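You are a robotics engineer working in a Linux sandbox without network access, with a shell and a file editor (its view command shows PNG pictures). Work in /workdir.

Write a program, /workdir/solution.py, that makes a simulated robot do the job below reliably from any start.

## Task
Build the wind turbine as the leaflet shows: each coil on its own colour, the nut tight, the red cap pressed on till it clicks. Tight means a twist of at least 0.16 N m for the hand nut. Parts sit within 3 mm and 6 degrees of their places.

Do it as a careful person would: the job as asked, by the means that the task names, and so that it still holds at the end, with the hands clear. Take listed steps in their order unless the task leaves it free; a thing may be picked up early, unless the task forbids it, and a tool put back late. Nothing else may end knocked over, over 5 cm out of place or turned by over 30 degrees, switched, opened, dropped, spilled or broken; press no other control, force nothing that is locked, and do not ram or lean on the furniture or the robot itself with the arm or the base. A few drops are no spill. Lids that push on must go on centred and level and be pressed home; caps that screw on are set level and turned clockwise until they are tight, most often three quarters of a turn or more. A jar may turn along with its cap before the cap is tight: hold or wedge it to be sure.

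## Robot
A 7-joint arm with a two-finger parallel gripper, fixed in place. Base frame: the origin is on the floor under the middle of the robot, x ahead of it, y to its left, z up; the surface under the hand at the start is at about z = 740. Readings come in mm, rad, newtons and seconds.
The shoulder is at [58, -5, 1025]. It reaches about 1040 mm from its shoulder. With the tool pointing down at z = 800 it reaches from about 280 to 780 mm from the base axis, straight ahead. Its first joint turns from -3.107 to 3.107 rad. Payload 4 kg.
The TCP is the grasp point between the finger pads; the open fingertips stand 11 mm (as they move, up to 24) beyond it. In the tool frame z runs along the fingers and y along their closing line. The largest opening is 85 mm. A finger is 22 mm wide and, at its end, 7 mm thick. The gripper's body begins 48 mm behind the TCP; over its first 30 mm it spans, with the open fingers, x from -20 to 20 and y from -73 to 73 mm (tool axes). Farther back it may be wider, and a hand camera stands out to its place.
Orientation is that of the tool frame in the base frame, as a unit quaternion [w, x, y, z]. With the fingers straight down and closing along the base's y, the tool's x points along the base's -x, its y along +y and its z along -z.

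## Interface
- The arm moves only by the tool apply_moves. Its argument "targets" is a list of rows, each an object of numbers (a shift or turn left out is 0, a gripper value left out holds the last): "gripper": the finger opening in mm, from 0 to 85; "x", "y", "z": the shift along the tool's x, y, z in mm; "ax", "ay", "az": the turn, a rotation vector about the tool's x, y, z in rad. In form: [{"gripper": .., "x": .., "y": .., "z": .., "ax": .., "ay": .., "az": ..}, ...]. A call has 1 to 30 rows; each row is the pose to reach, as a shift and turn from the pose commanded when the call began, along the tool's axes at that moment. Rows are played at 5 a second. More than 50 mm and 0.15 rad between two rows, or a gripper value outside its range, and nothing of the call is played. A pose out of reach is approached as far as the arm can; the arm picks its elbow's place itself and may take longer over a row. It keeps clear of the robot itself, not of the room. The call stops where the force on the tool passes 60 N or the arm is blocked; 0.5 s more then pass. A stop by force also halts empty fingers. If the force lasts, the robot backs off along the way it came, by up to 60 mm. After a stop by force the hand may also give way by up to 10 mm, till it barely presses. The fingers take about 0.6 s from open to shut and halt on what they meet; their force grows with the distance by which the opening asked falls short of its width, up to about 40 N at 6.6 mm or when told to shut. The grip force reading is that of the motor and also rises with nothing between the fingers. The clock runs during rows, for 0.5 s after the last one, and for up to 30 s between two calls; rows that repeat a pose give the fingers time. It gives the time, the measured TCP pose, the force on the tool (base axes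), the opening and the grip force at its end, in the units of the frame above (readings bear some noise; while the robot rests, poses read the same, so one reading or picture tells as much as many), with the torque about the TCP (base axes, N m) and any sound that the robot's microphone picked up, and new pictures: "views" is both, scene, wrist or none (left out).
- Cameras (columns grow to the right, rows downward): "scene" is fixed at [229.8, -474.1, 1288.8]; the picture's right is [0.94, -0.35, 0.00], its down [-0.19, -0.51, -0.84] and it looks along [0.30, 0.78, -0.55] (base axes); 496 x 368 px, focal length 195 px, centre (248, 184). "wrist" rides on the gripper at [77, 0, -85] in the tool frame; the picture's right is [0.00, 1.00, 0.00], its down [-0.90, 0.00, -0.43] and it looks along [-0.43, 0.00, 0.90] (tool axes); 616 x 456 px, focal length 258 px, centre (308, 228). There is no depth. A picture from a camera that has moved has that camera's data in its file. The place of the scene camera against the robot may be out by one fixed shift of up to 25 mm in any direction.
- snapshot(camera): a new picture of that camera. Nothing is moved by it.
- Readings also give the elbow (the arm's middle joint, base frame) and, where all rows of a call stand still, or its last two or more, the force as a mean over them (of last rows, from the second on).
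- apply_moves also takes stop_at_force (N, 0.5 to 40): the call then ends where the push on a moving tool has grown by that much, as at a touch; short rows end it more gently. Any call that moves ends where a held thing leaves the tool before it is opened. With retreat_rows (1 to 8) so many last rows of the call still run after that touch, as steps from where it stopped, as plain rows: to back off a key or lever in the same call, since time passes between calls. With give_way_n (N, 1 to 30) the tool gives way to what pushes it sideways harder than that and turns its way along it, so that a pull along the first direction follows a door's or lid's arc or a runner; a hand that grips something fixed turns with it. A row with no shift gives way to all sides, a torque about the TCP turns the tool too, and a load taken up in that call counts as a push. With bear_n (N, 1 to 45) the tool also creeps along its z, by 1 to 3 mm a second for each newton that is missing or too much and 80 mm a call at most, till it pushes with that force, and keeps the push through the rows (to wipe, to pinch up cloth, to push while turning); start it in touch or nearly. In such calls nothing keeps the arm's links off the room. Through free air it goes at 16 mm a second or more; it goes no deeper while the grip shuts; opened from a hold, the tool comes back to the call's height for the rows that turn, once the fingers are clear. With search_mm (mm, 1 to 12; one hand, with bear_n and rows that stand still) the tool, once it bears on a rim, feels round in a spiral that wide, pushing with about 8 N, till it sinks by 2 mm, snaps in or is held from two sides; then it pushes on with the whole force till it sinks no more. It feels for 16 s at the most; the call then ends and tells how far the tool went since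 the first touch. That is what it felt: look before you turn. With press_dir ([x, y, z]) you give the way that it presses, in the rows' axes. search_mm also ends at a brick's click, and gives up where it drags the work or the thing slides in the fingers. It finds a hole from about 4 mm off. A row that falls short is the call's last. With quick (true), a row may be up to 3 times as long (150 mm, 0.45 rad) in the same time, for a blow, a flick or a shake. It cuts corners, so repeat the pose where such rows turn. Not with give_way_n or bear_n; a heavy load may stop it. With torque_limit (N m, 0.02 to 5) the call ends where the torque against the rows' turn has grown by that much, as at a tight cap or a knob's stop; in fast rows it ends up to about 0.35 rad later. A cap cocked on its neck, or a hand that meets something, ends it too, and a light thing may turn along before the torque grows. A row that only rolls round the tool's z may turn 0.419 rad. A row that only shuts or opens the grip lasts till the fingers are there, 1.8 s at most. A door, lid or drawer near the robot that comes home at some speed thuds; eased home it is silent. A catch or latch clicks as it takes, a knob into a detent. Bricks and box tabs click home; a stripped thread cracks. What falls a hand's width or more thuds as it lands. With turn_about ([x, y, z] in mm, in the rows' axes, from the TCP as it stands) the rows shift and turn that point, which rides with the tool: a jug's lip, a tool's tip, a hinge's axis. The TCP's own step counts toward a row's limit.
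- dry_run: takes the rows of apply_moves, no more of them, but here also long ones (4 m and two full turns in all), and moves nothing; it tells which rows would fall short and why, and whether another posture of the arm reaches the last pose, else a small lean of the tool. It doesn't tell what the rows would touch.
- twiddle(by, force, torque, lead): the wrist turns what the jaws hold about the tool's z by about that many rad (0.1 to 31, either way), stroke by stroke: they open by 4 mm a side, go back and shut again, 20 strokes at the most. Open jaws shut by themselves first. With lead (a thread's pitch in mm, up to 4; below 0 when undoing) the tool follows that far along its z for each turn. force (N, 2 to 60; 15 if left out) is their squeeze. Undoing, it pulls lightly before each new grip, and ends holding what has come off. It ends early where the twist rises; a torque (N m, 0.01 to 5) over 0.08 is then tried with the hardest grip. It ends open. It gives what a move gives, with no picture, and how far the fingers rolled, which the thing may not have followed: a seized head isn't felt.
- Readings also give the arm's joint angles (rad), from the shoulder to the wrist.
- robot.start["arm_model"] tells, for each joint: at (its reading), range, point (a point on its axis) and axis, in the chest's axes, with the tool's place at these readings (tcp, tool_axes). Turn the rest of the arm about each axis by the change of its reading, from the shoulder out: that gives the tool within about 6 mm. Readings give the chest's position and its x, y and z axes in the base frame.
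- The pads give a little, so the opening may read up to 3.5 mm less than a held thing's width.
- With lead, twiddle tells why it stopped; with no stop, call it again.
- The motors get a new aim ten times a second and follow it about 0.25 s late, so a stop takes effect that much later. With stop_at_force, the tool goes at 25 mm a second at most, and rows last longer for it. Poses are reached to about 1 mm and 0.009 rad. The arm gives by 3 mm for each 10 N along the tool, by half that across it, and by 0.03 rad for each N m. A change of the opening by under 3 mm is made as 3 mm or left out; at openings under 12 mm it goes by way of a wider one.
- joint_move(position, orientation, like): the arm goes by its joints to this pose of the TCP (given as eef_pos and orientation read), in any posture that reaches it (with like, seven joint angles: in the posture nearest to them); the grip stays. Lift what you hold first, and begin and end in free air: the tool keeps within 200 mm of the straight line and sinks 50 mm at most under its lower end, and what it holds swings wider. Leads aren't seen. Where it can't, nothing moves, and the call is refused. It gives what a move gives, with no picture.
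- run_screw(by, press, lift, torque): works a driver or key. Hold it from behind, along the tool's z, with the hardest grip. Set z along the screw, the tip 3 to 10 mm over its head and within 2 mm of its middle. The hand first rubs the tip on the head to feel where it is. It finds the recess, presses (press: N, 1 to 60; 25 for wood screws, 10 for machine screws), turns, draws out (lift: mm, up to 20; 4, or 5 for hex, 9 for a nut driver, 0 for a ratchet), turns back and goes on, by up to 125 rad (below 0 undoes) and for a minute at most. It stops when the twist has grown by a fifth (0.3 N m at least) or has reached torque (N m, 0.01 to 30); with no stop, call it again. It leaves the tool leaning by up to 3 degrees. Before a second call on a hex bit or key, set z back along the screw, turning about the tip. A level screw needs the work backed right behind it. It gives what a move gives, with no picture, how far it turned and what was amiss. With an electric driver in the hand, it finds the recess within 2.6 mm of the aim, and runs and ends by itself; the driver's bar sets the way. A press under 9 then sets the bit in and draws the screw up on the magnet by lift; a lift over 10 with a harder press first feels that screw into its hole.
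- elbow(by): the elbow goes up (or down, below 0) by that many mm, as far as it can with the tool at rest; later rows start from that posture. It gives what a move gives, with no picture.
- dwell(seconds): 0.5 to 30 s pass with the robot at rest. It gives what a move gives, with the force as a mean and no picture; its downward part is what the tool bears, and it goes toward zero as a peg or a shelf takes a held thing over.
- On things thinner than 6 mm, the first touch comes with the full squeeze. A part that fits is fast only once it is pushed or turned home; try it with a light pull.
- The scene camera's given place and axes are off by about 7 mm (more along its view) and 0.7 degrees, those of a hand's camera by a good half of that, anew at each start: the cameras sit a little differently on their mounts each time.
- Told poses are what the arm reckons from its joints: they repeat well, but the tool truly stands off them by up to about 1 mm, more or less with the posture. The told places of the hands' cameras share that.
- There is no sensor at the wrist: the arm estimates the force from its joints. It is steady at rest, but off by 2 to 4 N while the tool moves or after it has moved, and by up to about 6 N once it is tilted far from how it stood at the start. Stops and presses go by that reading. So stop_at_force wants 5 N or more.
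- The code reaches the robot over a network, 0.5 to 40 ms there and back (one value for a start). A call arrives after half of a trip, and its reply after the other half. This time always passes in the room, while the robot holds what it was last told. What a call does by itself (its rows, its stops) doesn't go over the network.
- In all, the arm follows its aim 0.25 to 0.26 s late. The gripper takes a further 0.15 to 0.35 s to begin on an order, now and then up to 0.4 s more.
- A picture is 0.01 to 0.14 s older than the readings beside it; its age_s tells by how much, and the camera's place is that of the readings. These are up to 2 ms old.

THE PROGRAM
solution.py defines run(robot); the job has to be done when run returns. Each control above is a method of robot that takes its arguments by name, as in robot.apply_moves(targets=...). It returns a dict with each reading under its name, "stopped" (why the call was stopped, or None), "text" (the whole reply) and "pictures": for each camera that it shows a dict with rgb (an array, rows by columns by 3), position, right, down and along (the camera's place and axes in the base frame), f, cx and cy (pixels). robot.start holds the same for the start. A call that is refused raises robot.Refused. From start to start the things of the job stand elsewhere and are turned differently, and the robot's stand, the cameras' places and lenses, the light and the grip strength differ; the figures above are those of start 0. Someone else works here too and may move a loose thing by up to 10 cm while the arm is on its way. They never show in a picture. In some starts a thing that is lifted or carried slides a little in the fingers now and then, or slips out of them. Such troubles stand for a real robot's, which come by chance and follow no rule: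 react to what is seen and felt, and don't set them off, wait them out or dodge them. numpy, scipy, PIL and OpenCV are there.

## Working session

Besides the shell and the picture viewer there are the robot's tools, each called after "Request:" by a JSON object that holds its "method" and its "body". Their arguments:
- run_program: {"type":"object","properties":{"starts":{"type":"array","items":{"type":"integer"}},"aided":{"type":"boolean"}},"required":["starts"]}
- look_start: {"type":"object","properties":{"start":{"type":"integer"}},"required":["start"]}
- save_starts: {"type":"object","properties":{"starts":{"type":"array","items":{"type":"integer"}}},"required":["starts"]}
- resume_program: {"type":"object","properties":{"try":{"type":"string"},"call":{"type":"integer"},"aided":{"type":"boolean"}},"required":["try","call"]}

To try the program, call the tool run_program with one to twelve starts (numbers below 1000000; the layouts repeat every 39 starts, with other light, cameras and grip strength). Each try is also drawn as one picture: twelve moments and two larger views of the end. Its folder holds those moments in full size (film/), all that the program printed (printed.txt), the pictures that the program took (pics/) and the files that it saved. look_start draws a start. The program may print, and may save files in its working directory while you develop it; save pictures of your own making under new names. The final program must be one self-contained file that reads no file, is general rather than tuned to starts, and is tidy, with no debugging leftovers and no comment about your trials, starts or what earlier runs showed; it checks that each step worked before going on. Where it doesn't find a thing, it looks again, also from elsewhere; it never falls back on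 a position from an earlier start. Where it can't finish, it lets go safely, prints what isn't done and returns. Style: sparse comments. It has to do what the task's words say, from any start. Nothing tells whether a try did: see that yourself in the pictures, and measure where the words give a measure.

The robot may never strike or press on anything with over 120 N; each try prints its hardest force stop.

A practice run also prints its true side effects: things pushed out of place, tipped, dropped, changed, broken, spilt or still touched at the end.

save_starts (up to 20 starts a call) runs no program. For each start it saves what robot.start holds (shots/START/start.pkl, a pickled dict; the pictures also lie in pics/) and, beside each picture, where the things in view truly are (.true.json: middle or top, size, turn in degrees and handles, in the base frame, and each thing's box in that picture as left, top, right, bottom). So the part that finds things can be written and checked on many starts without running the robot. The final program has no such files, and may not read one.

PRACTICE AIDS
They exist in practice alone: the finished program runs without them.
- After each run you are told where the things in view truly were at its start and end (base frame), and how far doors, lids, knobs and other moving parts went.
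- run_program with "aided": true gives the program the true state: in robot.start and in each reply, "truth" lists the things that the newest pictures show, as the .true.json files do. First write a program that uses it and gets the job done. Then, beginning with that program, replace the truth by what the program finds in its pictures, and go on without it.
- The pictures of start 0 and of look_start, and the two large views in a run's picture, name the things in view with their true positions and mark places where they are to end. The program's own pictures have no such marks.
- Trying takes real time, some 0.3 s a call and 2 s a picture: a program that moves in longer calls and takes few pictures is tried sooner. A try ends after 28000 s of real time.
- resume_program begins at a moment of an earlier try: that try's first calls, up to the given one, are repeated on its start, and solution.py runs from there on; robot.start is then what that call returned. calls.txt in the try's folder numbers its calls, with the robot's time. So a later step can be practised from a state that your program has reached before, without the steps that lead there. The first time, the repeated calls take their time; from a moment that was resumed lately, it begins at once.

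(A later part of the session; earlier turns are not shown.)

```bash
cd /workdir; cat src/a_geom.py src/b_parts.py
```

```text
"""Builds the wind turbine kit in the leaflet's twelve steps, guided by the wrist camera."""
import itertools
from collections import namedtuple
from functools import lru_cache

import cv2
import numpy as np
from scipy.ndimage import distance_transform_edt, map_coordinates
from scipy.optimize import least_squares
from scipy.sparse.csgraph import dijkstra
from scipy.spatial import cKDTree
from scipy.spatial.transform import Rotation

DEG = np.pi / 180
UP = np.array([0.0, 0.0, 1.0])


class Trouble(Exception):
    """A step did not work; it may be tried again."""


# ---------------------------------------------------------------- geometry

def wrap(a, period=2 * np.pi):
    return (a + period / 2) % period - period / 2


def polar(r, a, z=0.0):
    return np.stack(np.broadcast_arrays(r * np.cos(a), r * np.sin(a), z), -1)


def unit(v):
    return v / (np.linalg.norm(v, axis=-1, keepdims=True) + 1e-12)


def rot(vector):
    return Rotation.from_rotvec(vector).as_matrix()


def rotvec(matrix):
    return Rotation.from_matrix(matrix).as_rotvec()


def frame(p, R=np.eye(3)):
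    T = np.eye(4)
    T[:3, :3], T[:3, 3] = R, p
    return T


def flat(p, yaw=0.0):
    return frame(p, rot(UP * yaw))


def inv(T):
    return frame(-T[:3, :3].T @ T[:3, 3], T[:3, :3].T)


def carry(T, points):
    return points @ T[:3, :3].T + T[:3, 3]


def shifted(T, d):
    return frame(T[:3, 3] + d, T[:3, :3])


def yaw_of(T):
    return np.arctan2(-T[0, 1], T[1, 1])


def tilt_of(T):
    return np.arccos(np.clip(T[2, 2], -1, 1))


def gap(a, b):
    return float(np.hypot(a[0] - b[0], a[1] - b[1]))


def attitude(yaw, lean=0.0):
    """Tool axes: the camera's side points along yaw, and the hand leans over to that side."""
    yaw, lean = np.broadcast_arrays(yaw, lean)
    x = polar(np.cos(lean), yaw, -np.sin(lean))
    y = polar(1.0, yaw - np.pi / 2)
    return np.stack([x, y, np.cross(x, y)], -1)


def heading(T):
    """Yaw and lean of a tool pose."""
    return np.arctan2(T[0, 1], -T[1, 1]), np.arctan2(-T[2, 0], -T[2, 2])


# ---------------------------------------------------------------- arm and hand

SHOULDER = np.array([60.0, 0.0, 1025.0])
UPPER_ARM, FOREARM, HAND_LENGTH = 420.8, 314.3, 309.5
LENS = frame([77.0, 0.0, -84.3], rot([0, -0.4446, 0]) @ rot(UP * np.pi / 2))


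def azimuth(p):
    return np.arctan2(p[..., 1], p[..., 0] - SHOULDER[0])


def posture(p, R):
    """Elbow-up joint angles, their least room to a limit (rad), the elbow and the wrist."""
    x, z = R[..., 0], R[..., 2]
    wrist = p - HAND_LENGTH * z
    az, w = azimuth(wrist), wrist - SHOULDER
    fold = ((w ** 2).sum(-1) - UPPER_ARM ** 2 - FOREARM ** 2) / (2 * UPPER_ARM * FOREARM)
    q4 = np.arccos(np.clip(fold, -1, 1))
    q2 = (np.arctan2(np.hypot(w[..., 0], w[..., 1]), w[..., 2])
          - np.arctan2(FOREARM * np.sin(q4), UPPER_ARM + FOREARM * np.cos(q4)))
    fore = polar(np.sin(q2 + q4), az, np.cos(q2 + q4))
    under = polar(np.cos(q2 + q4), az, -np.sin(q2 + q4))
    along = (z * fore).sum(-1)
    q6 = np.arccos(np.clip(along, -1, 1))
    q5 = np.arctan2((z * polar(1.0, az - np.pi / 2)).sum(-1), (z * under).sum(-1))
    x0 = unit(fore - along[..., None] * z)
    q7 = np.arctan2((np.cross(x, x0) * z).sum(-1), (x0 * x).sum(-1))
    room = np.min([q4 - 0.3, 2.45 - q4, q6 - 0.3, 2.0 - q6, 2.2 - abs(q5), 2.92 - abs(q7)], 0)
    elbow = SHOULDER + UPPER_ARM * polar(np.sin(q2), az, np.cos(q2))
    return np.stack([az, q2, 0 * az, q4, q5, q6, q7], -1), room, elbow, wrist


def tip_length(opening):
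    """How far the fingertips stand beyond the TCP; they swing out as they close."""
    return 11 + 0.93 * (np.sqrt(57.15 ** 2 - (opening / 2 - 5) ** 2) - 43.1)


def hand_boxes(opening):
    """The gripper as boxes (low corner, high corner) in the tool frame; the two pads come first."""
    y, z = opening / 2, tip_length(opening)
    finger = [([-11, y, z - 10], [11, y + 8, z]), ([-11, y, z - 38], [11, y + 13, z - 10]),
              ([-14, y, z - 56], [14, y + 29, z - 38]), ([-20, 0, -96], [20, max(66, y + 31), z - 52])]
    boxes = []
    for lo, hi in finger:
        boxes += [(lo, hi), ([lo[0], -hi[1], lo[2]], [hi[0], -lo[1], hi[2]])]
    return np.array(boxes, float)


def box_spheres(lo, hi, radius):
    axes = [np.linspace(a + radius, b - radius, int((b - a) / radius / 1.4 + 0.6))
            if b - a > 2 * radius else [(a + b) / 2] for a, b in zip(lo, hi)]
    return [(*c, radius * 1.22) for c in itertools.product(*axes)]


@lru_cache
def hand_spheres(opening):
    """The hand with its camera, its boxes and the wrist, as spheres (x, y, z, radius)."""
    spheres = []
    for (lo, hi), radius in zip(hand_boxes(opening), (4, 4, 6.5, 6.5, 9, 9, 11, 11)):
        spheres += box_spheres(lo, hi, radius)
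    spheres += box_spheres([-53, -18, -129], [-30, 18, -89], 7)
    spheres += box_spheres([58, -15, -124], [99, 15, -88], 10)
    spheres += box_spheres([37, -46, -172], [88, 46, -144], 13)
    spheres += [(48, 0, -122, 10)] + [(0, 0, z, 40) for z in range(-115, -250, -20)]
    spheres += [(0, 0, z, 52) for z in (-265, -290, -315)]
    return np.array(spheres)


# ---------------------------------------------------------------- the kit (mm, z up from a part's foot)

BORE, SEAT_CIRCLE, INNER_PEGS, OUTER_PEGS = 5.35, 56.0, 22.0, 76.0
BASE_TOP, SHAFT_STEP, SHAFT_TOP = 18.0, 221.0, 247.0
SCOOP_ARC, SCOOP_HEIGHT = 27.0, 60.0
COLOURS = ("yellow", "blue", "red")
THIRDS = np.arange(3) * 120 * DEG
CHANNELS = {"light": (0.3, 0.55, 0.15), "red": (1, -1, 0), "yellow": (0, 1, -1), "blue": (-1, 0, 1),
            "teal": (-1, 0.85, 0), "warm": (1, 0, -1)}
CHANNEL_INDEX = {name: i for i, name in enumerate(CHANNELS)}


class Shape:
    """A part as upright cylinders, and as edge points with the contrast to expect across them.

    An edge's sign is 1 where its channel is stronger inside, -1 where it is weaker and 0 for any contrast.
    """

    def __init__(self, radius, height, period=None, open_side=-np.inf):
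        self.radius, self.height, self.period, self.open_side = radius, height, period, open_side
        self.solids, self.rims, self.flanks = np.zeros((0, 5)), np.zeros((0, 12)), np.zeros((0, 7))

    def solid(self, r, z0, z1, at=(0, 0)):
        self.solids = np.vstack([self.solids, [at[0], at[1], r, z0, z1]])

    def rim(self, r, z, channel, sign, at=(0, 0), count=None, arc=(0, 360), outline=False):
        count = count or int(np.clip(2.2 * r, 10, 90))
        a = (arc[0] + (arc[1] - arc[0]) * (np.arange(count) + 0.5) / count) * DEG
        tags = np.tile([CHANNEL_INDEX[channel], sign, outline], (count, 1))
        rows = np.c_[polar(r, a, z) + [at[0], at[1], 0], polar(1.0, a + np.pi / 2), polar(1.0, a), tags]
        self.rims = np.vstack([self.rims, rows])

    def flank(self, r, heights, channel, sign, at=(0, 0), slope=0.0):
        for z in heights:
            self.flanks = np.vstack([self.flanks, [at[0], at[1], z, r, slope, CHANNEL_INDEX[channel], sign]])

    def spheres(self):
        """A rough hull, as rows of x, y, z and radius."""
        if self.period == 2 * np.pi:
            rings = [polar(SCOOP_ARC, np.linspace(0, np.pi, 9), z) for z in np.linspace(6, 62, 7)]
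        else:
            top = min(self.height, 16) - 5
            rings = [polar(r, np.arange(0, 6.28, 12 / max(r, 12)), z)
                     for r in np.arange(self.radius - 6, 0, -12) for z in (5, top)]
        points = np.vstack(rings)
        return np.c_[points, np.full(len(points), 6.5)]

    def edges(self, eye):
        """Points, normals of their planes through the eye (outward) and tags (channel, sign, outline)."""
        points, outward = self.rims[:, :3], self.rims[:, 6:9]
        normals = unit(np.cross(self.rims[:, 3:6], points - eye))
        normals *= np.sign((normals * outward).sum(1))[:, None]
        found = [(points, normals, self.rims[:, 9:])]
        centre, r, slope = self.flanks[:, :3], self.flanks[:, 3], self.flanks[:, 4]
        to_eye = eye - centre
        cosine = (r - np.tan(slope) * to_eye[:, 2]) / (np.hypot(to_eye[:, 0], to_eye[:, 1]) + 1e-9)
        for side in (-1, 1):
            a = np.arctan2(to_eye[:, 1], to_eye[:, 0]) + side * np.arccos(np.clip(cosine, -1, 1))
            points = centre + polar(r, a)
            ok = (abs(cosine) < 1) & (points[:, 1] > self.open_side)
            found.append((points[ok], polar(np.cos(slope), a, np.sin(slope))[ok],
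                          np.c_[self.flanks[:, 5:], np.ones(len(r))][ok]))
        return [np.concatenate(column) for column in zip(*found)]


def seat_offset(k):
    """Coil seat k of the base; the base's x points to a yellow seat."""
    return polar(SEAT_CIRCLE, k * 60 * DEG, BASE_TOP)


def base_shape():
    shape = Shape(85, SHAFT_TOP, np.pi)
    shape.solid(85, 0, BASE_TOP)
    shape.solid(12, 0, 28)
    shape.solid(5, 0, SHAFT_TOP)
    for k in range(6):
        shape.solid(4, 0, 32, seat_offset(k))
        shape.rim(23.15, BASE_TOP, COLOURS[k % 3], 1, seat_offset(k), 30)
    return shape


def coil_shape(colour):
    shape = Shape(18, 16)
    shape.solid(18, 0, 16)
    shape.rim(18, 16, colour, 1)
    shape.rim(5.3, 16, "light", -1, count=16)
    return shape


def bearing_shape():
    shape = Shape(15, 12)
    shape.solid(15, 0, 12)
    shape.rim(12.2, 12, "light", -1, count=32)
    shape.rim(8.3, 12, "light", 1, count=24)
    return shape


def bush_shape():
    shape = Shape(11, 12)
    shape.solid(11, 0, 12)
    shape.rim(10.9, 11.7, "yellow", 1, outline=True, count=32)
    shape.rim(10.9, 0.3, "yellow", 1, outline=True, count=32)
    shape.flank(11, (3, 6, 9), "yellow", 1)
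    shape.rim(5.4, 12, "light", -1, count=20)
    return shape


def nut_shape():
    shape = Shape(15.5, 14)
    shape.solid(15.2, 0.7, 13)
    shape.rim(15.2, 13, "light", -1, outline=True, count=44)
    shape.rim(15.2, 0.7, "light", -1, outline=True, count=44)
    shape.flank(15.2, (4, 7, 10), "light", -1)
    return shape


def cap_shape():
    shape = Shape(11, 22)
    shape.solid(11, 0, 12)
    shape.rim(10.9, 0.2, "red", 1, outline=True, count=32)
    shape.flank(11, (2, 4, 6, 8, 10), "red", 1)
    for slope in np.arange(4, 80, 4) * DEG:
        shape.flank(11 * np.cos(slope), [11 + 11 * np.sin(slope)], "red", 1, slope=slope)
    return shape


def disc_shape(thickness, channel, sign, pegs=None, holes=False):
    shape = Shape(85, thickness + 18, 120 * DEG)
    shape.thickness, shape.pegs = thickness, pegs
    shape.solid(85, 0, thickness)
    shape.solid(13, 0, shape.height)
    shape.rim(BORE, shape.height, "light", -1, count=20)
    for a in THIRDS:
        if holes:
            shape.rim(3.75, thickness, "light", -1, polar(OUTER_PEGS, a), 16)
        if pegs is not None:
            for r in (INNER_PEGS, OUTER_PEGS):
                shape.solid(3, 0, thickness + 10, polar(r, a + pegs))
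    if holes:
        shape.rim(84.7, thickness - 0.2, channel, sign)
    else:
        shape.rim(84.8, thickness - 0.3, channel, sign, outline=True, count=60)
        shape.rim(84.8, 0.3, channel, sign, outline=True, count=60)
        for k in range(12):
            shape.rim(7.6, thickness, "light", 1, polar(SEAT_CIRCLE, (15 + 30 * k) * DEG), 12)
    return shape


def scoop_shape():
    """Its x runs from the plain post to the post with the pin; the wall bulges towards y."""
    shape = Shape(34, 70, 2 * np.pi, open_side=-7)
    for a in np.linspace(12, 168, 32) * DEG:
        shape.solid(1.8, 0, SCOOP_HEIGHT, polar(26.85, a))
    for z in (0.1, SCOOP_HEIGHT - 0.1):
        shape.rim(28.3, z, "teal", 1, count=30, arc=(15, 165), outline=True)
        shape.rim(25.4, z, "teal", -1, count=30, arc=(15, 165), outline=True)
    heights = np.linspace(4, 56, 12)
    shape.flank(28.3, heights, "teal", 1)
    for x in (-SCOOP_ARC, SCOOP_ARC):
        shape.solid(6.3, 0, SCOOP_HEIGHT, (x, 0))
        shape.flank(6.3, heights, "teal", 1, (x, 0))
        for z in (0.3, SCOOP_HEIGHT - 0.5):
            shape.rim(6.2, z, "teal", 1, (x, 0), 18, outline=True)
    shape.solid(3, 0, 70, (SCOOP_ARC, 0))
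    return shape


SHAPES = {"base": base_shape(), "bearing": bearing_shape(), "bush": bush_shape(), "nut": nut_shape(),
          "cap": cap_shape(), "scoop": scoop_shape(),
          "magnet disc": disc_shape(8, "light", -1, pegs=0.0),
          "pegged disc": disc_shape(5, "light", 1, pegs=60 * DEG, holes=True),
          "cover disc": disc_shape(5, "warm", 1, holes=True),
          **{colour + " coil": coil_shape(colour) for colour in COLOURS}}
KIT = {**dict.fromkeys(SHAPES, 1), "bearing": 2, "scoop": 6, **{colour + " coil": 2 for colour in COLOURS}}


class Thing:
    def __init__(self, kind, pose):
        self.kind, self.shape, self.pose = kind, SHAPES[kind], pose
        self.built = False

    @property
    def at(self):
        return self.pose[:3, 3]

    def cylinders(self):
        """Rows of x, y, radius, bottom and top in the base frame."""
        solids = self.shape.solids
        foot, top = (carry(self.pose, solids[:, [0, 1, k]]) for k in (3, 4))
        return np.c_[(foot + top)[:, :2] / 2, solids[:, 2], foot[:, 2], top[:, 2]]
```

```bash
cd /workdir; cat src/c_vision.py src/c2_survey.py
```

```text
# ---------------------------------------------------------------- seeing

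def ray_hits_cylinders(eye, points, cylinders, beyond):
    """Whether the line from the eye to each point (or on past it) goes through a cylinder."""
    d = (points - eye)[:, None, :]
    o = eye[:2] - cylinders[:, :2]
    a, b = (d[..., :2] ** 2).sum(-1) + 1e-9, (d[..., :2] * o).sum(-1)
    square = b * b - a * ((o ** 2).sum(-1) - (cylinders[:, 2] - 0.45) ** 2)
    root = np.sqrt(np.maximum(square, 0))
    dz = np.where(abs(d[..., 2]) < 1e-6, 1e-6, d[..., 2])
    low, top = (cylinders[:, 3] + 0.45 - eye[2]) / dz, (cylinders[:, 4] - 0.45 - eye[2]) / dz
    enter = np.maximum(np.maximum((-b - root) / a, np.minimum(low, top)), 0)
    leave = np.minimum(np.minimum((-b + root) / a, np.maximum(low, top)), np.where(beyond, 9.0, 1.0)[:, None])
    return ((square > 0) & (enter < leave)).any(1)


def sample(image, uv):
    return map_coordinates(image, [uv[..., 1], uv[..., 0]], order=1, mode="nearest")


class View:
    """A wrist picture, with the tool's pose and the camera's mounting error applied."""

    def __init__(self, picture, opening, mount, gains):
        axes = np.c_[picture["right"], picture["down"], picture["along"]]
        self.told = frame(picture["position"], Rotation.from_matrix(axes).as_matrix())
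        self.tool = self.told @ inv(LENS)
        self.f, self.centre = picture["f"], np.array([picture["cx"], picture["cy"]]) - 0.5
        self.opening = opening
        self.rgb = cv2.GaussianBlur(picture["rgb"].astype(np.float32), (0, 0), 0.6)
        self.tint(gains)
        self.remount(mount)

    def tint(self, gains):
        self.rgb *= np.float32(gains)
        self.channels = [self.rgb @ np.float32(weights) for weights in CHANNELS.values()]

    def remount(self, mount):
        self.pose = self.told @ frame(mount[:3], rot(mount[3:] / 100))
        self.eye = self.pose[:3, 3]

    def project(self, points):
        local = (points - self.eye) @ self.pose[:3, :3]
        return self.f * local[..., :2] / np.maximum(local[..., 2:], 1.0) + self.centre

    def shows(self, points, margin=1.2, beyond=False):
        """Whether points lie in the picture and clear of the hand (or, with beyond, of its backdrop too)."""
        uv = self.project(points)
        inside = ((uv > 3) & (uv < np.array(self.rgb.shape[1::-1]) - 4)).all(-1)
        back = inv(self.tool)
        eye = carry(back, self.eye)
        d = carry(back, points) - eye
        d[abs(d) < 1e-6] = 1e-6
        for lo, hi in hand_boxes(self.opening):
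            a, b = (lo - margin - eye) / d, (hi + margin - eye) / d
            enter, leave = np.minimum(a, b).max(-1), np.maximum(a, b).min(-1)
            inside &= ~((enter < leave) & (leave > 0) & (beyond | (enter < 1)))
        return inside

    def edges(self, shape, pose, others=()):
        """The shape's visible edge points (own frame), their picture normals, channels and signs."""
        eye = carry(inv(pose), self.eye)
        points, normals, tags = shape.edges(eye)
        world, outline = carry(pose, points), tags[:, 2] > 0
        seen = self.shows(world, beyond=outline) & ~ray_hits_cylinders(eye, points, shape.solids, outline)
        for thing in others:
            if gap(thing.at, pose[:3, 3]) < 300:
                alike = outline & (thing.shape is shape)
                seen &= ~ray_hits_cylinders(self.eye, world, thing.cylinders() + [0, 0, 1.5, 0, 0.5], alike)
        across = unit(normals @ pose[:3, :3].T @ self.pose[:3, :2])
        return points[seen], across[seen], tags[seen, 0].astype(int), tags[seen, 1]

    def contrast(self, uv, across, channel, sign, width=0.75):
        """The step across each edge; uv has the edge points along its first axis."""
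        across = across.reshape((-1,) + (1,) * (uv.ndim - 2) + (2,)) * width
        step = np.zeros(uv.shape[:-1], np.float32)
        for c in np.unique(channel):
            k = channel == c
            step[k] = sample(self.channels[c], uv[k] - across[k]) - sample(self.channels[c], uv[k] + across[k])
        return step * sign.reshape((-1,) + (1,) * (uv.ndim - 2))

    def match(self, shape, pose, others, reach):
        """Pairs the shape's edge points with edges of the picture within reach pixels."""
        points, across, channel, sign = self.edges(shape, pose, others)
        uv, t = self.project(carry(pose, points)), np.arange(-reach, reach + 0.01, 0.25)
        step = self.contrast(uv[:, None] + across[:, None] * t[:, None], across, channel, sign)
        best = (step * (1 - 0.3 * (t / reach) ** 2)).argmax(1) if len(uv) else np.zeros(0, int)
        k, i = np.clip(best, 1, len(t) - 2), np.arange(len(uv))
        before, peak, after = step[i, k - 1], step[i, k], step[i, k + 1]
        offset = t[k] + 0.25 * np.clip((before - after) / (2 * (before - 2 * peak + after) - 1e-6), -1, 1)
        good = (best == k) & (peak > 4)
        weight = np.minimum(peak[good] / 15, 1)
        return Match(self, points[good], (uv + across * offset[:, None])[good], across[good], weight, len(uv))


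class Match(namedtuple("Match", "view points targets across weight visible")):
    def errors(self, pose):
        return ((self.view.project(carry(pose, self.points)) - self.targets) * self.across).sum(1)


Fit = namedtuple("Fit", "pose quality count")
ON_TABLE = (30, 30, 0, 0, 0, 1)


def nudged(pose, x):
    return frame(pose[:3, 3] + x[:3], rot(x[3:]) @ pose[:3, :3])


def search(views, shape, pose, others=(), span=6.0, turn=0.0, step=1.0):
    """The best place on a grid of level shifts and turns round a guess."""
    ticks = np.arange(-span, span + 0.01, step)
    shifts = np.array([(x, y, 0) for x in ticks for y in ticks])
    turns = np.arange(-turn, turn + 1e-6, 1.3 * step / shape.radius) if turn else [0.0]
    best = (-np.inf, pose)
    for a in turns:
        trial, score = nudged(pose, np.array([0, 0, 0, 0, 0, a])), np.zeros(len(shifts))
        for view in views:
            points, across, channel, sign = view.edges(shape, trial, others)
            uv = view.project(carry(trial, points)[:, None] + shifts)
            score += np.tanh(view.contrast(uv, across, channel, sign, 1.3) / 25).sum(0)
        if score.max() > best[0]:
            best = (score.max(), shifted(trial, shifts[score.argmax()]))
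    return best[1]


def refine(views, shape, guess, others=(), freedom=ON_TABLE, reaches=(3.5, 2, 1.5)):
    """Fits a shape's edges; freedom is how far x, y, z and the turns about them may be off."""
    freedom = np.array(freedom, float) * [1, 1, 1, 1, 1, shape.period is not None]
    free = np.eye(6)[freedom > 0] * freedom
    x = np.zeros(len(free))
    for reach in reaches:
        matches = [view.match(shape, nudged(guess, x @ free), others, reach) for view in views]
        if sum(len(m.points) for m in matches) < 8:
            return Fit(guess, 0.0, sum(m.visible for m in matches))
        for _ in range(2):
            pose = nudged(guess, x @ free)
            weights = [m.weight / np.hypot(1, m.errors(pose) / (0.35 * reach)) for m in matches]

            def residuals(x):
                moved = nudged(guess, x @ free)
                return np.concatenate([m.errors(moved) * w for m, w in zip(matches, weights)] + [1.5 * x])

            x = least_squares(residuals, x, max_nfev=6).x
    pose, count = nudged(guess, x @ free), sum(m.visible for m in matches)
    return Fit(pose, sum((m.weight * (abs(m.errors(pose)) < 0.9)).sum() for m in matches) / count, count)


def calibrate(views, base, others, mount, height_freedom):
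    """The camera's mounting error and the base's pose that best explain views of the base."""
    shape, x = SHAPES["base"], np.r_[mount, np.zeros(4)]

    def apply(x):
        for view in views:
            view.remount(x[:6])
        return nudged(base, np.r_[x[6:8], x[8] * height_freedom, 0, 0, x[9] / 100])

    for reach in (3.5, 2.5, 1.5):
        pose = apply(x)
        starts = [search([v], shape, pose, others, 14, step=2) if reach > 3 else pose for v in views]
        matches = [v.match(shape, start, others, reach) for v, start in zip(views, starts)]

        def residuals(x):
            moved = apply(x)
            return np.concatenate([m.errors(moved) * m.weight for m in matches] + [x[:9] * 0.1])

        x = least_squares(residuals, x, loss="soft_l1", f_scale=0.4).x
    pose = apply(x)
    return x[:6], pose, max(np.median(abs(m.errors(pose))) for m in matches if len(m.points) > 20)


# ---------------------------------------------------------------- finding things on the table

CELL, CORNER, CELLS = 1.5, np.array([180.0, -720.0]), (600, 1060)


def radial_probes(*rings):
    """Point pairs (stronger, weaker) and a channel, from rings of (radius, radius, channel)."""
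    return [(polar(strong, a), polar(weak, a), channel)
            for strong, weak, channel in rings for a in np.arange(16) * np.pi / 8]


# For each kind: the height at which to look, the probes, and the turns to try.
PROBES = {
    "base": (BASE_TOP, [(seat_offset(k) + polar(17, a), seat_offset(k) + polar(28, a), COLOURS[k % 3])
                        for k in range(6) for a in k * 60 * DEG + np.arange(4) * np.pi / 2],
             np.arange(0, 180, 6) * DEG),
    "scoop": (45, [(polar(27, a), polar(r, a), "teal") for r in (15, 39) for a in np.linspace(0, np.pi, 9)]
              + [(polar(27, a), polar(27, b), "teal") for a, b in ((0, -0.6), (np.pi, np.pi + 0.6))],
              np.arange(0, 360, 12) * DEG),
    "magnet disc": (6, radial_probes((90, 80, "light"), (92, 68, "light")), [0]),
    "pegged disc": (5, radial_probes((80, 90, "light"), (68, 92, "light")), [0]),
    "cover disc": (5, radial_probes((80, 90, "warm")), [0]),
    "bearing": (12, radial_probes((13.6, 10.2, "light"), (6.9, 10.2, "light")), [0]),
    "bush": (10, radial_probes((8.5, 14.5, "yellow"), (8.5, 14.5, "warm")), [0]),
    "nut": (8, radial_probes((20, 11, "light")), [0]),
    "cap": (10, radial_probes((6, 15, "red")), [0]),
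    **{c + " coil": (16, radial_probes((14.5, 22, c), (10, 2, c)), [0]) for c in COLOURS}}


class Chart:
    """Views laid over each other on a level grid."""

    def __init__(self, views, table):
        self.views, self.table, self.layers = views, table, {}
        self.masks = [self.weights(view) for view in views]

    @staticmethod
    def weights(view):
        """Per pixel: nothing on the hand, and most where the table is seen steeply."""
        rows, columns = view.rgb.shape[:2]
        uv = np.stack(np.meshgrid(np.arange(2, columns, 4), np.arange(2, rows, 4)), -1) - 0.5
        rays = unit(np.dstack([(uv - view.centre) / view.f, np.ones(uv.shape[:2])])) @ view.pose[:3, :3].T
        weight = view.shows(view.eye + 400 * rays, margin=5) * np.maximum(-rays[..., 2], 0) ** 4
        return cv2.resize(weight.astype(np.float32), (columns, rows), interpolation=cv2.INTER_NEAREST)

    def warp(self, view, image, height):
        K = np.array([[view.f, 0, view.centre[0]], [0, view.f, view.centre[1]], [0, 0, 1]])
        plane = np.c_[[0, CELL, 0], [CELL, 0, 0], np.r_[CORNER, self.table + height] - view.eye]
        H = K @ view.pose[:3, :3].T @ plane
        ahead = H[2, 0] * np.arange(CELLS[1]) + H[2, 1] * np.arange(CELLS[0])[:, None] + H[2, 2] > 0
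        return cv2.warpPerspective(image, H, CELLS[::-1], flags=cv2.INTER_LINEAR | cv2.WARP_INVERSE_MAP) * ahead

    def layer(self, channel, height):
        if (channel, height) not in self.layers:
            total, weight = np.zeros(CELLS, np.float32), np.full(CELLS, 1e-4, np.float32)
            for view, mask in zip(self.views, self.masks):
                total += self.warp(view, view.channels[CHANNEL_INDEX[channel]] * mask, height)
                weight += self.warp(view, mask, height)
            self.layers[channel, height] = np.where(weight > 0.02, total / weight, np.float32(np.nan))
        return self.layers[channel, height]

    def value(self, channel, height, point):
        return sample(self.layer(channel, height), ((point[:2] - CORNER) / CELL)[None, ::-1])[0]

    def candidates(self, kind, count):
        height, probes, turns = PROBES[kind]
        pad = 66
        layers = {c: np.pad(self.layer(c, height), pad, constant_values=np.nan) for c in {p[2] for p in probes}}

        def moved(channel, offset):
            i, j = np.round(offset[:2] / CELL).astype(int) + pad
            return layers[channel][i:i + CELLS[0], j:j + CELLS[1]]

        best, yaw = np.zeros(CELLS, np.float32), np.zeros(CELLS)
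        for turn in turns:
            R, score = rot(UP * turn), np.zeros(CELLS, np.float32)
            for strong, weak, channel in probes:
                step = moved(channel, R @ strong) - moved(channel, R @ weak)
                score += np.fmin(np.fmax(step, -25), 25 + 0.1 * np.fmax(step, 0))
            yaw[score > best] = turn
            best = np.maximum(best, score)
        found = []
        while len(found) < count and best.max() > 5 * len(probes):
            i, j = np.unravel_index(best.argmax(), CELLS)
            found.append((flat(np.r_[CORNER + CELL * np.array([i, j]), self.table], yaw[i, j]),
                          best[i, j] / len(probes) / 25))
            cv2.circle(best, (int(j), int(i)), int(SHAPES[kind].radius / CELL), 0, -1)
        return found

    def best_views(self, point, count=3):
        seeing = [v for v in self.views if v.shows(point + UP * 10, margin=5)]
        return sorted(seeing, key=lambda v: gap(v.eye, point))[:count]

    def examine(self, kind, guess, others):
        shape, views = SHAPES[kind], self.best_views(guess[:3, 3])
        if not views:
            return Fit(guess, 0.0, 0)
        turn = {"scoop": 14 * DEG, "base": 6 * DEG}.get(kind, 0.0)
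        guess = search(views, shape, guess, others, 4.5, turn, 1.5)
        if kind.endswith("disc"):
            guess = search(views, shape, guess, others, 0, 60 * DEG, 1.5)
        return refine(views, shape, guess, others, reaches=(2, 1.5))

    def find(self, wanted, known, least=0.5):
        """Up to the wanted number of each kind, best fits first, clear of what is known."""
        things = list(known)
        for group in (["base"], ["cover disc"], ["magnet disc", "pegged disc"], ["scoop"],
                      [k for k in wanted if SHAPES[k].radius < 20]):
            fits = []
            for kind in filter(wanted.get, group):
                for guess, score in self.candidates(kind, KIT[kind] + 5):
                    if not any(overlap(Thing(kind, guess), t) for t in things):
                        fit = self.examine(kind, guess, things)
                        fits.append((fit.quality * min(score, 1), Thing(kind, fit.pose)))
            left = dict(wanted)
            for merit, thing in sorted(fits, key=lambda f: -f[0]):
                thing.merit = merit  #dbg
                if merit > least and left[thing.kind] and not any(overlap(thing, t) for t in things):
                    left[thing.kind] -= 1
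                    things.append(thing)
        return things[len(known):]

    def stub_behind(self, base):
        """Whether the black stub on the base's rim is on the side of its -x."""
        ahead, behind = (self.value("light", 12, carry(base.pose, np.array([x, 0, 0]))) for x in (93, -93))
        return behind < ahead

    def clutter(self, things):
        """Points on whatever else stands on or behind the table, and the cells of bare table."""
        bare = np.zeros(CELLS, bool)
        for view, mask in zip(self.views, self.masks):
            rgb = cv2.blur(view.rgb, (3, 3))
            light = rgb.mean(2)
            grey = (np.ptp(rgb, axis=2) < 0.1 * light + 2) & (mask > 0.05)
            level = np.median(light[:len(light) // 2][grey[:len(light) // 2]])
            grey &= (light > 0.55 * level) & (light < 1.28 * level)
            grey = cv2.morphologyEx(grey.astype(np.float32), cv2.MORPH_OPEN, np.ones((9, 9)))
            bare |= self.warp(view, grey, 0) > 0.5
        bare = bare.astype(np.uint8)
        for thing in things:
            i, j = ((thing.at[:2] - CORNER) / CELL).astype(int)
            cv2.circle(bare, (int(j), int(i)), int((thing.shape.radius + 14) / CELL), 1, -1)
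        _, labels, stats, _ = cv2.connectedComponentsWithStats(cv2.morphologyEx(bare, cv2.MORPH_OPEN, disk(5)))
        bare = (labels > 0) & (stats[labels, cv2.CC_STAT_AREA] > 15000)
        bare = cv2.morphologyEx(bare.astype(np.uint8), cv2.MORPH_CLOSE, disk(17)) > 0
        depth = distance_transform_edt(~bare)[::8, ::8] * CELL
        behind = np.maximum.accumulate(bare, 0)[::8, ::8] & (depth > 3) & (depth < 200)
        tops = self.table + np.minimum(10 + 1.7 * depth[behind], 270)
        return np.c_[CORNER + 8 * CELL * np.argwhere(behind), tops], bare


def disk(radius):
    return cv2.getStructuringElement(cv2.MORPH_ELLIPSE, (2 * radius + 1,) * 2)


def overlap(a, b):
    if gap(a.at, b.at) > a.shape.radius + b.shape.radius:
        return False
    p, q = a.cylinders(), b.cylinders()
    apart = np.linalg.norm(p[:, None, :2] - q[:, :2], axis=-1) - p[:, None, 2] - q[:, 2]
    return apart.min() < -3 or (a.kind == b.kind and gap(a.at, b.at) < 20)


def white_balance(views, table):
    """Gains that make the table grey, with a brightness of 130."""
    points = np.array([(x, y, table) for x in range(420, 780, 10) for y in range(-400, 600, 10)], float)
    colours = []
    for view in views:
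        u, v = view.project(points[view.shows(points, margin=5)]).astype(int).T
        colours.append(view.rgb[v, u])
    colours = np.concatenate(colours) + 1
    tint = np.median(colours / colours.mean(1, keepdims=True), 0)
    return 130 / tint / np.median(colours.mean(1))
```

```bash
cd /workdir; cat src/d_arm.py src/e_plan.py
```

```text
# ---------------------------------------------------------------- moving

class Arm:
    """Moves the tool to poses in the base frame and keeps track of the commanded one."""

    def __init__(self, robot):
        self.robot = robot
        self.bias = np.eye(4)
        self.note(robot.start)
        self.aim = self.pose.copy()

    def note(self, reply):
        w, x, y, z = reply["orientation"]
        self.reply, self.opening = reply, reply["grip_width"]
        self.force = np.array(reply["ft_force"])
        self.pose = frame(reply["eef_pos"] + self.bias[:3, 3],
                          self.bias[:3, :3] @ Rotation.from_quat([x, y, z, w]).as_matrix())

    def settle(self, reply, aim=None):
        self.note(reply)
        short = bool(reply["stopped"]) or "out of reach" in reply["text"]
        if short:  #dbg
            log("SHORT", reply["stopped"], reply["text"][-200:].replace("\n", " | "))  #dbg
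        if aim is None or short:
            self.aim = self.pose.copy()
        else:
            # The arm lands with some scatter round what was commanded, so readings count only a little.
            error = np.r_[(self.pose - aim)[:3, 3], rotvec(self.pose[:3, :3] @ aim[:3, :3].T)]
            self.aim = nudged(aim, error * (0.15 if np.linalg.norm(self.force) < 4.5 else 0))
        return not short

    def play(self, poses, opening=None, **options):
        """Runs through the poses, a row each; tells whether the last was reached."""
        for start in range(0, len(poses), 30):
            chunk, rows = poses[start:start + 30], []
            for pose in chunk:
                step = inv(self.aim) @ pose
                values = np.r_[step[:3, 3], rotvec(step[:3, :3])]
                rows.append(dict(zip(("x", "y", "z", "ax", "ay", "az"), values.tolist())))
                if opening is not None:
                    rows[-1]["gripper"] = float(opening)
            if not self.settle(self.robot.apply_moves(targets=rows, **options), chunk[-1]):
                return False
        return True

    def line(self, goal, step=25.0, rest=0, **options):
        d, turn = goal[:3, 3] - self.aim[:3, 3], rotvec(goal[:3, :3] @ self.aim[:3, :3].T)
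        n = int(max(np.linalg.norm(d) / step, np.linalg.norm(turn) / 0.12)) + 1
        poses = [frame(self.aim[:3, 3] + d * t, rot(turn * t) @ self.aim[:3, :3])
                 for t in np.arange(1, n + 1) / n]
        return self.play(poses + [goal] * rest, **options)

    def rise(self, by, **options):
        return self.line(shifted(self.aim, UP * by), **options)

    def align(self, goal):
        """Makes a fine correction by way of a small detour, as very short steps are not followed exactly."""
        return self.play([frame(goal[:3, 3] + UP * 3, rot(UP * 0.02) @ goal[:3, :3]), goal, goal])

    def grip(self, opening):
        self.play([self.aim] * 3, opening)

    def elbow_up(self, goal):
        """Goes to a pose by the joints, in the posture that the planning assumes."""
        x, y, z, w = Rotation.from_matrix(goal[:3, :3]).as_quat().tolist()
        like = posture(goal[:3, 3], goal[:3, :3])[0]
        reply = self.robot.joint_move(position=goal[:3, 3].tolist(), orientation=[w, x, y, z], like=like.tolist())
        return self.settle(reply)

    def mind_elbow(self):
        if self.reply["elbow"][2] < posture(self.aim[:3, 3], self.aim[:3, :3])[2][2] - 14:
            log("elbow", np.round(self.reply["joint angles"], 2), self.reply["elbow"])  #dbg
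            self.note(self.robot.elbow(by=200))
            log("  ->", np.round(self.reply["joint angles"], 2), self.reply["elbow"], self.pose[:3, 3] - self.aim[:3, 3])  #dbg

    def picture(self):
        self.note(self.robot.apply_moves(targets=[{}], views="wrist"))
        return self.reply["pictures"]["wrist"]

    def adopt(self, tool):
        """Learns the readings' offset from a picture's data, which do not have it."""
        log("   pic", pose_error(tool, self.aim), "q", np.round(self.reply["joint angles"], 1), "F", self.force)  #dbg
        error = 0.3 * np.r_[(tool - self.pose)[:3, 3], rotvec(tool[:3, :3] @ self.pose[:3, :3].T)]
        self.bias, self.aim, self.pose = nudged(self.bias, error), nudged(self.aim, error), tool.copy()
# ---------------------------------------------------------------- planning

FAR, CRUISE = 30.0, 82.0
Grasp = namedtuple("Grasp", "hold width opening cost")
Seat = namedtuple("Seat", "kind parent offset")


def on_shaft(kind):
    return kind != "scoop" and not kind.endswith("coil")


def pinch(at, yaw, lean, height, width):
    """The tool pose whose pads close on the upright line through a point, their lowest corner at a height."""
    R, side = attitude(yaw, lean), 1 if lean >= 0 else -1
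    offset = side * (11 - 7.5 * min(abs(lean) / (35 * DEG), 1))
    return frame(at + polar(offset, yaw, height) - R @ [side * 11, 0, tip_length(width)], R)


def grasps(kind, leans):
    """The ways to hold a part, in its own frame and leaving out symmetric twins."""
    shape, found = SHAPES[kind], []
    for lean in np.array(leans) * DEG:
        if kind == "scoop":
            for a, flip in itertools.product(np.arange(54, 127, 12) * DEG, (-1, 1)):
                hold = pinch(polar(SCOOP_ARC - 1.3, a), a + flip * np.pi / 2, lean, 36, 7)
                found.append(Grasp(hold, 6, 22, 25 * abs(lean) + 3 * abs(a - np.pi / 2)))
        elif kind.endswith("disc"):
            # The pads have to come down between the inner pegs.
            ways = [(a, 0, 0) for a in range(0, 120, 15)] if shape.pegs is None else \
                [(0, 0, 0), (-6, 0, 2), (6, 0, 2), (60, -1.3, 0)]
            for turn, shift, cost in ways:
                yaw = turn * DEG + (shape.pegs or 0)
                found.append(Grasp(pinch(polar(shift, yaw), yaw, lean, shape.thickness + 5.5, 26), 26, 40, cost))
        else:
            width = 2 * shape.radius
            found.append(Grasp(pinch(np.zeros(3), 0.0, lean, 2.5, width), width, width + 14, 12 * abs(lean)))
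    return found


def twins(shape, pose):
    """The poses in which a part looks the same."""
    return np.array([pose @ flat([0, 0, 0], a) for a in np.arange(0, 6.28, shape.period or 10 * DEG)])


def raised(poses, by):
    return poses + np.outer([0, 0, by, 0], [0, 0, 0, 1])


def backed(poses, by):
    return poses @ frame([0, 0, -by])


def lowest(poses, spheres):
    return (poses[:, 2, 3, None] + poses[:, 2, :3] @ spheres[:, :3].T - spheres[:, 3]).min(1)


def cylinder_gaps(points, cylinders):
    side = np.linalg.norm(points[:, None, :2] - cylinders[:, :2], axis=-1) - cylinders[:, 2]
    above = np.maximum(points[:, 2:] - cylinders[:, 4], cylinders[:, 3] - points[:, 2:])
    return (np.hypot(side.clip(0), above.clip(0)) + np.maximum(side, above).clip(None, 0)).min(1)


def to_state(T):
    """A tool pose as radius, azimuth, height, yaw from the azimuth and lean."""
    p, (yaw, lean) = T[:3, 3], heading(T)
    return np.array([gap(p, SHOULDER), azimuth(p), p[2], wrap(yaw - azimuth(p)), lean])


def to_poses(states):
    radius, az, z, yaw, lean = states.T
    poses = np.tile(np.eye(4), (len(states), 1, 1))
    poses[:, :3, 3], poses[:, :3, :3] = polar(radius, az, z) + [SHOULDER[0], 0, 0], attitude(yaw + az, lean)
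    return poses


def rows_between(a, b):
    radius, az, z, yaw, lean = np.moveaxis(b - a, -1, 0)
    length = np.sqrt(radius ** 2 + z ** 2 + (np.maximum(a[..., 0], b[..., 0]) * az) ** 2)
    return np.maximum(length / 36, np.hypot(az + yaw, lean) / 0.125)


def between(a, b, density=1):
    n = int(rows_between(a, b) * density) + 1
    return a + (b - a) * (np.arange(1, n + 1) / n)[:, None]


class Bench:
    """What stands on the table, and the ways round it."""

    def __init__(self, table):
        self.table, self.things = table, []
        self.set_clutter(np.zeros((0, 3)), np.ones(CELLS, bool))

    def set_clutter(self, tops, bare):
        columns = [tops[tops[:, 2] - d > self.table] - UP * d for d in range(0, 270, 30)]
        self.clutter, self.bare = cKDTree(np.vstack(columns + [[0, 0, 0]])), bare

    def loose(self, kind=None):
        return [t for t in self.things if not t.built and kind in (None, t.kind)]

    def stack(self):
        return [t for t in self.things if t.built]

    def besides(self, *things):
        return [t for t in self.things if t not in things]

    def clearance(self, poses, spheres, things):
        """The least gap round the arm at each pose; far below 0 where the pose is out of reach."""
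        p, R = poses[:, :3, 3], poses[:, :3, :3]
        _, room, elbow, wrist = posture(p, R)
        ok, result = room >= -0.03, np.full(len(poses), -99.0)
        if not ok.any():
            return result
        forearm = wrist[:, None] + (elbow - wrist)[:, None] * np.linspace(0.15, 1, 6)[:, None]
        centres = np.concatenate([p[:, None] + spheres[:, :3] @ R.transpose(0, 2, 1), forearm], 1)[ok]
        radii = np.broadcast_to(np.r_[spheres[:, 3], [52] * 6], centres.shape[:2])
        low = centres[..., 2] - radii
        gaps = np.minimum(low - self.table + 14, FAR)
        for thing in things:
            near = low < thing.at[2] + thing.shape.height + FAR
            near &= np.linalg.norm(centres[..., :2] - thing.at[:2], axis=-1) - radii < thing.shape.radius + FAR
            if near.any():
                gaps[near] = np.minimum(gaps[near], cylinder_gaps(centres[near], thing.cylinders()) - radii[near])
        distance = self.clutter.query(centres, distance_upper_bound=90)[0]
        result[ok] = np.minimum(gaps, distance - radii - 6).min(1)
        return result

    def worst(self, stages, spheres, things):
        """The least clearance over several stages, each an array with a pose for every option."""
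        least = np.full(len(stages[0]), FAR)
        for poses in stages:
            alive = least > 0
            if alive.any():
                least[alive] = np.minimum(least[alive], self.clearance(poses[alive], spheres, things))
        return least

    def waypoints(self, end, spheres):
        """Poses with the attitude of a route's end: over it, beside it, round the shaft and nearer the robot."""
        p, ring = end[:3, 3], np.arange(12) * 30 * DEG
        level = p[2] + max(self.table + CRUISE - lowest(end[None], spheres)[0], 0)
        places = [p + UP * z for z in (25, 55, 100, 150, 210, 270)]
        for z in (level, level + 60):
            places += list(polar(60, ring[::2], z) + p * [1, 1, 0])
            for radius in (125, 190) if self.things else ():
                places += list(polar(radius, ring, z) + self.things[0].at * [1, 1, 0])
        places += [polar(radius, azimuth(p), z) + SHOULDER * [1, 1, 0] for radius in (620, 520, 440, 370)
                   for z in (level, level + 100, level + 220)]
        return [frame(place, end[:3, :3]) for place in places]

    def route(self, start, goal, spheres, things):
        """Tool poses, a row each, that lead from start to goal clear of everything and above the parts."""
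        ends = np.array([start, goal])
        slack, floors = np.minimum(self.clearance(ends, spheres, things) - 1, 5), lowest(ends, spheres) - 1

        def free(poses):
            away = np.linalg.norm(poses[:, None, :2, 3] - ends[:, :2, 3], axis=-1)
            ok = lowest(poses, spheres) >= np.minimum((floors + away).min(1), self.table + CRUISE - 6)
            ok &= posture(poses[:, :3, 3], poses[:, :3, :3])[1] > -0.02
            return ok & (self.clearance(poses, spheres, things) >= np.minimum((slack + 0.25 * away).min(1), 16))

        nodes = np.array(self.waypoints(start, spheres) + self.waypoints(goal, spheres))
        states = np.array([to_state(T) for T in [*ends, *nodes[free(nodes)]]])
        cost, passed = rows_between(states[:, None], states) + 3, set()
        for _ in range(1500):
            previous, path = dijkstra(cost, indices=1, return_predecessors=True)[1], [0]
            while previous[path[-1]] >= 0:
                path.append(previous[path[-1]])
            if path[-1] != 1:
                break
            for i, j in zip(path, path[1:]):
                if (i, j) not in passed:
                    poses = to_poses(between(states[i], states[j], 3))
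                    if not (free(poses[::5]).all() and free(poses).all()):
                        cost[i, j] = cost[j, i] = np.inf
                        break
                    passed.add((i, j))
            else:
                rows = [s for i, j in zip(path, path[1:]) for s in [*between(states[i], states[j]), *states[[j, j]]]]
                return list(to_poses(np.array(rows))[:-3]) + [goal]
        raise Trouble("no free way for the arm")

    def rate(self, stages, opening, things):
        """A cost for each option: low with room to spare, infinite without."""
        clear = self.worst(stages, hand_spheres(opening), things)
        room = np.min([posture(poses[:, :3, 3], poses[:, :3, :3])[1] for poses in stages], 0)
        return np.where((clear > 1) & (room > 0), 30 / (1 + clear.clip(0, 14)) + 14 * (0.45 - room).clip(0), np.inf)

    def rate_picks(self, tools, opening, part):
        return self.rate([raised(tools, d) for d in (0, CRUISE, 15, 35, 58)], opening, self.besides(part))

    def entry_height(self, seat):
        """How far over its seat a part has to be to come in from the side."""
        if on_shaft(seat.kind):
            return self.things[0].at[2] + SHAFT_TOP + 10 - (seat.parent.pose @ seat.offset)[2, 3]
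        return 24.0

    def rate_places(self, tools, grasp, seat, part):
        height, things = self.entry_height(seat), self.besides(part)
        stages = [raised(tools, d) for d in np.linspace(0, height, 2 + int(height / 40))]
        if on_shaft(seat.kind):
            return self.rate(stages + [backed(tools, 70)], grasp.opening, [t for t in things if not t.built])
        return self.rate(stages + [raised(tools, 50)], grasp.width + 8, things)
```

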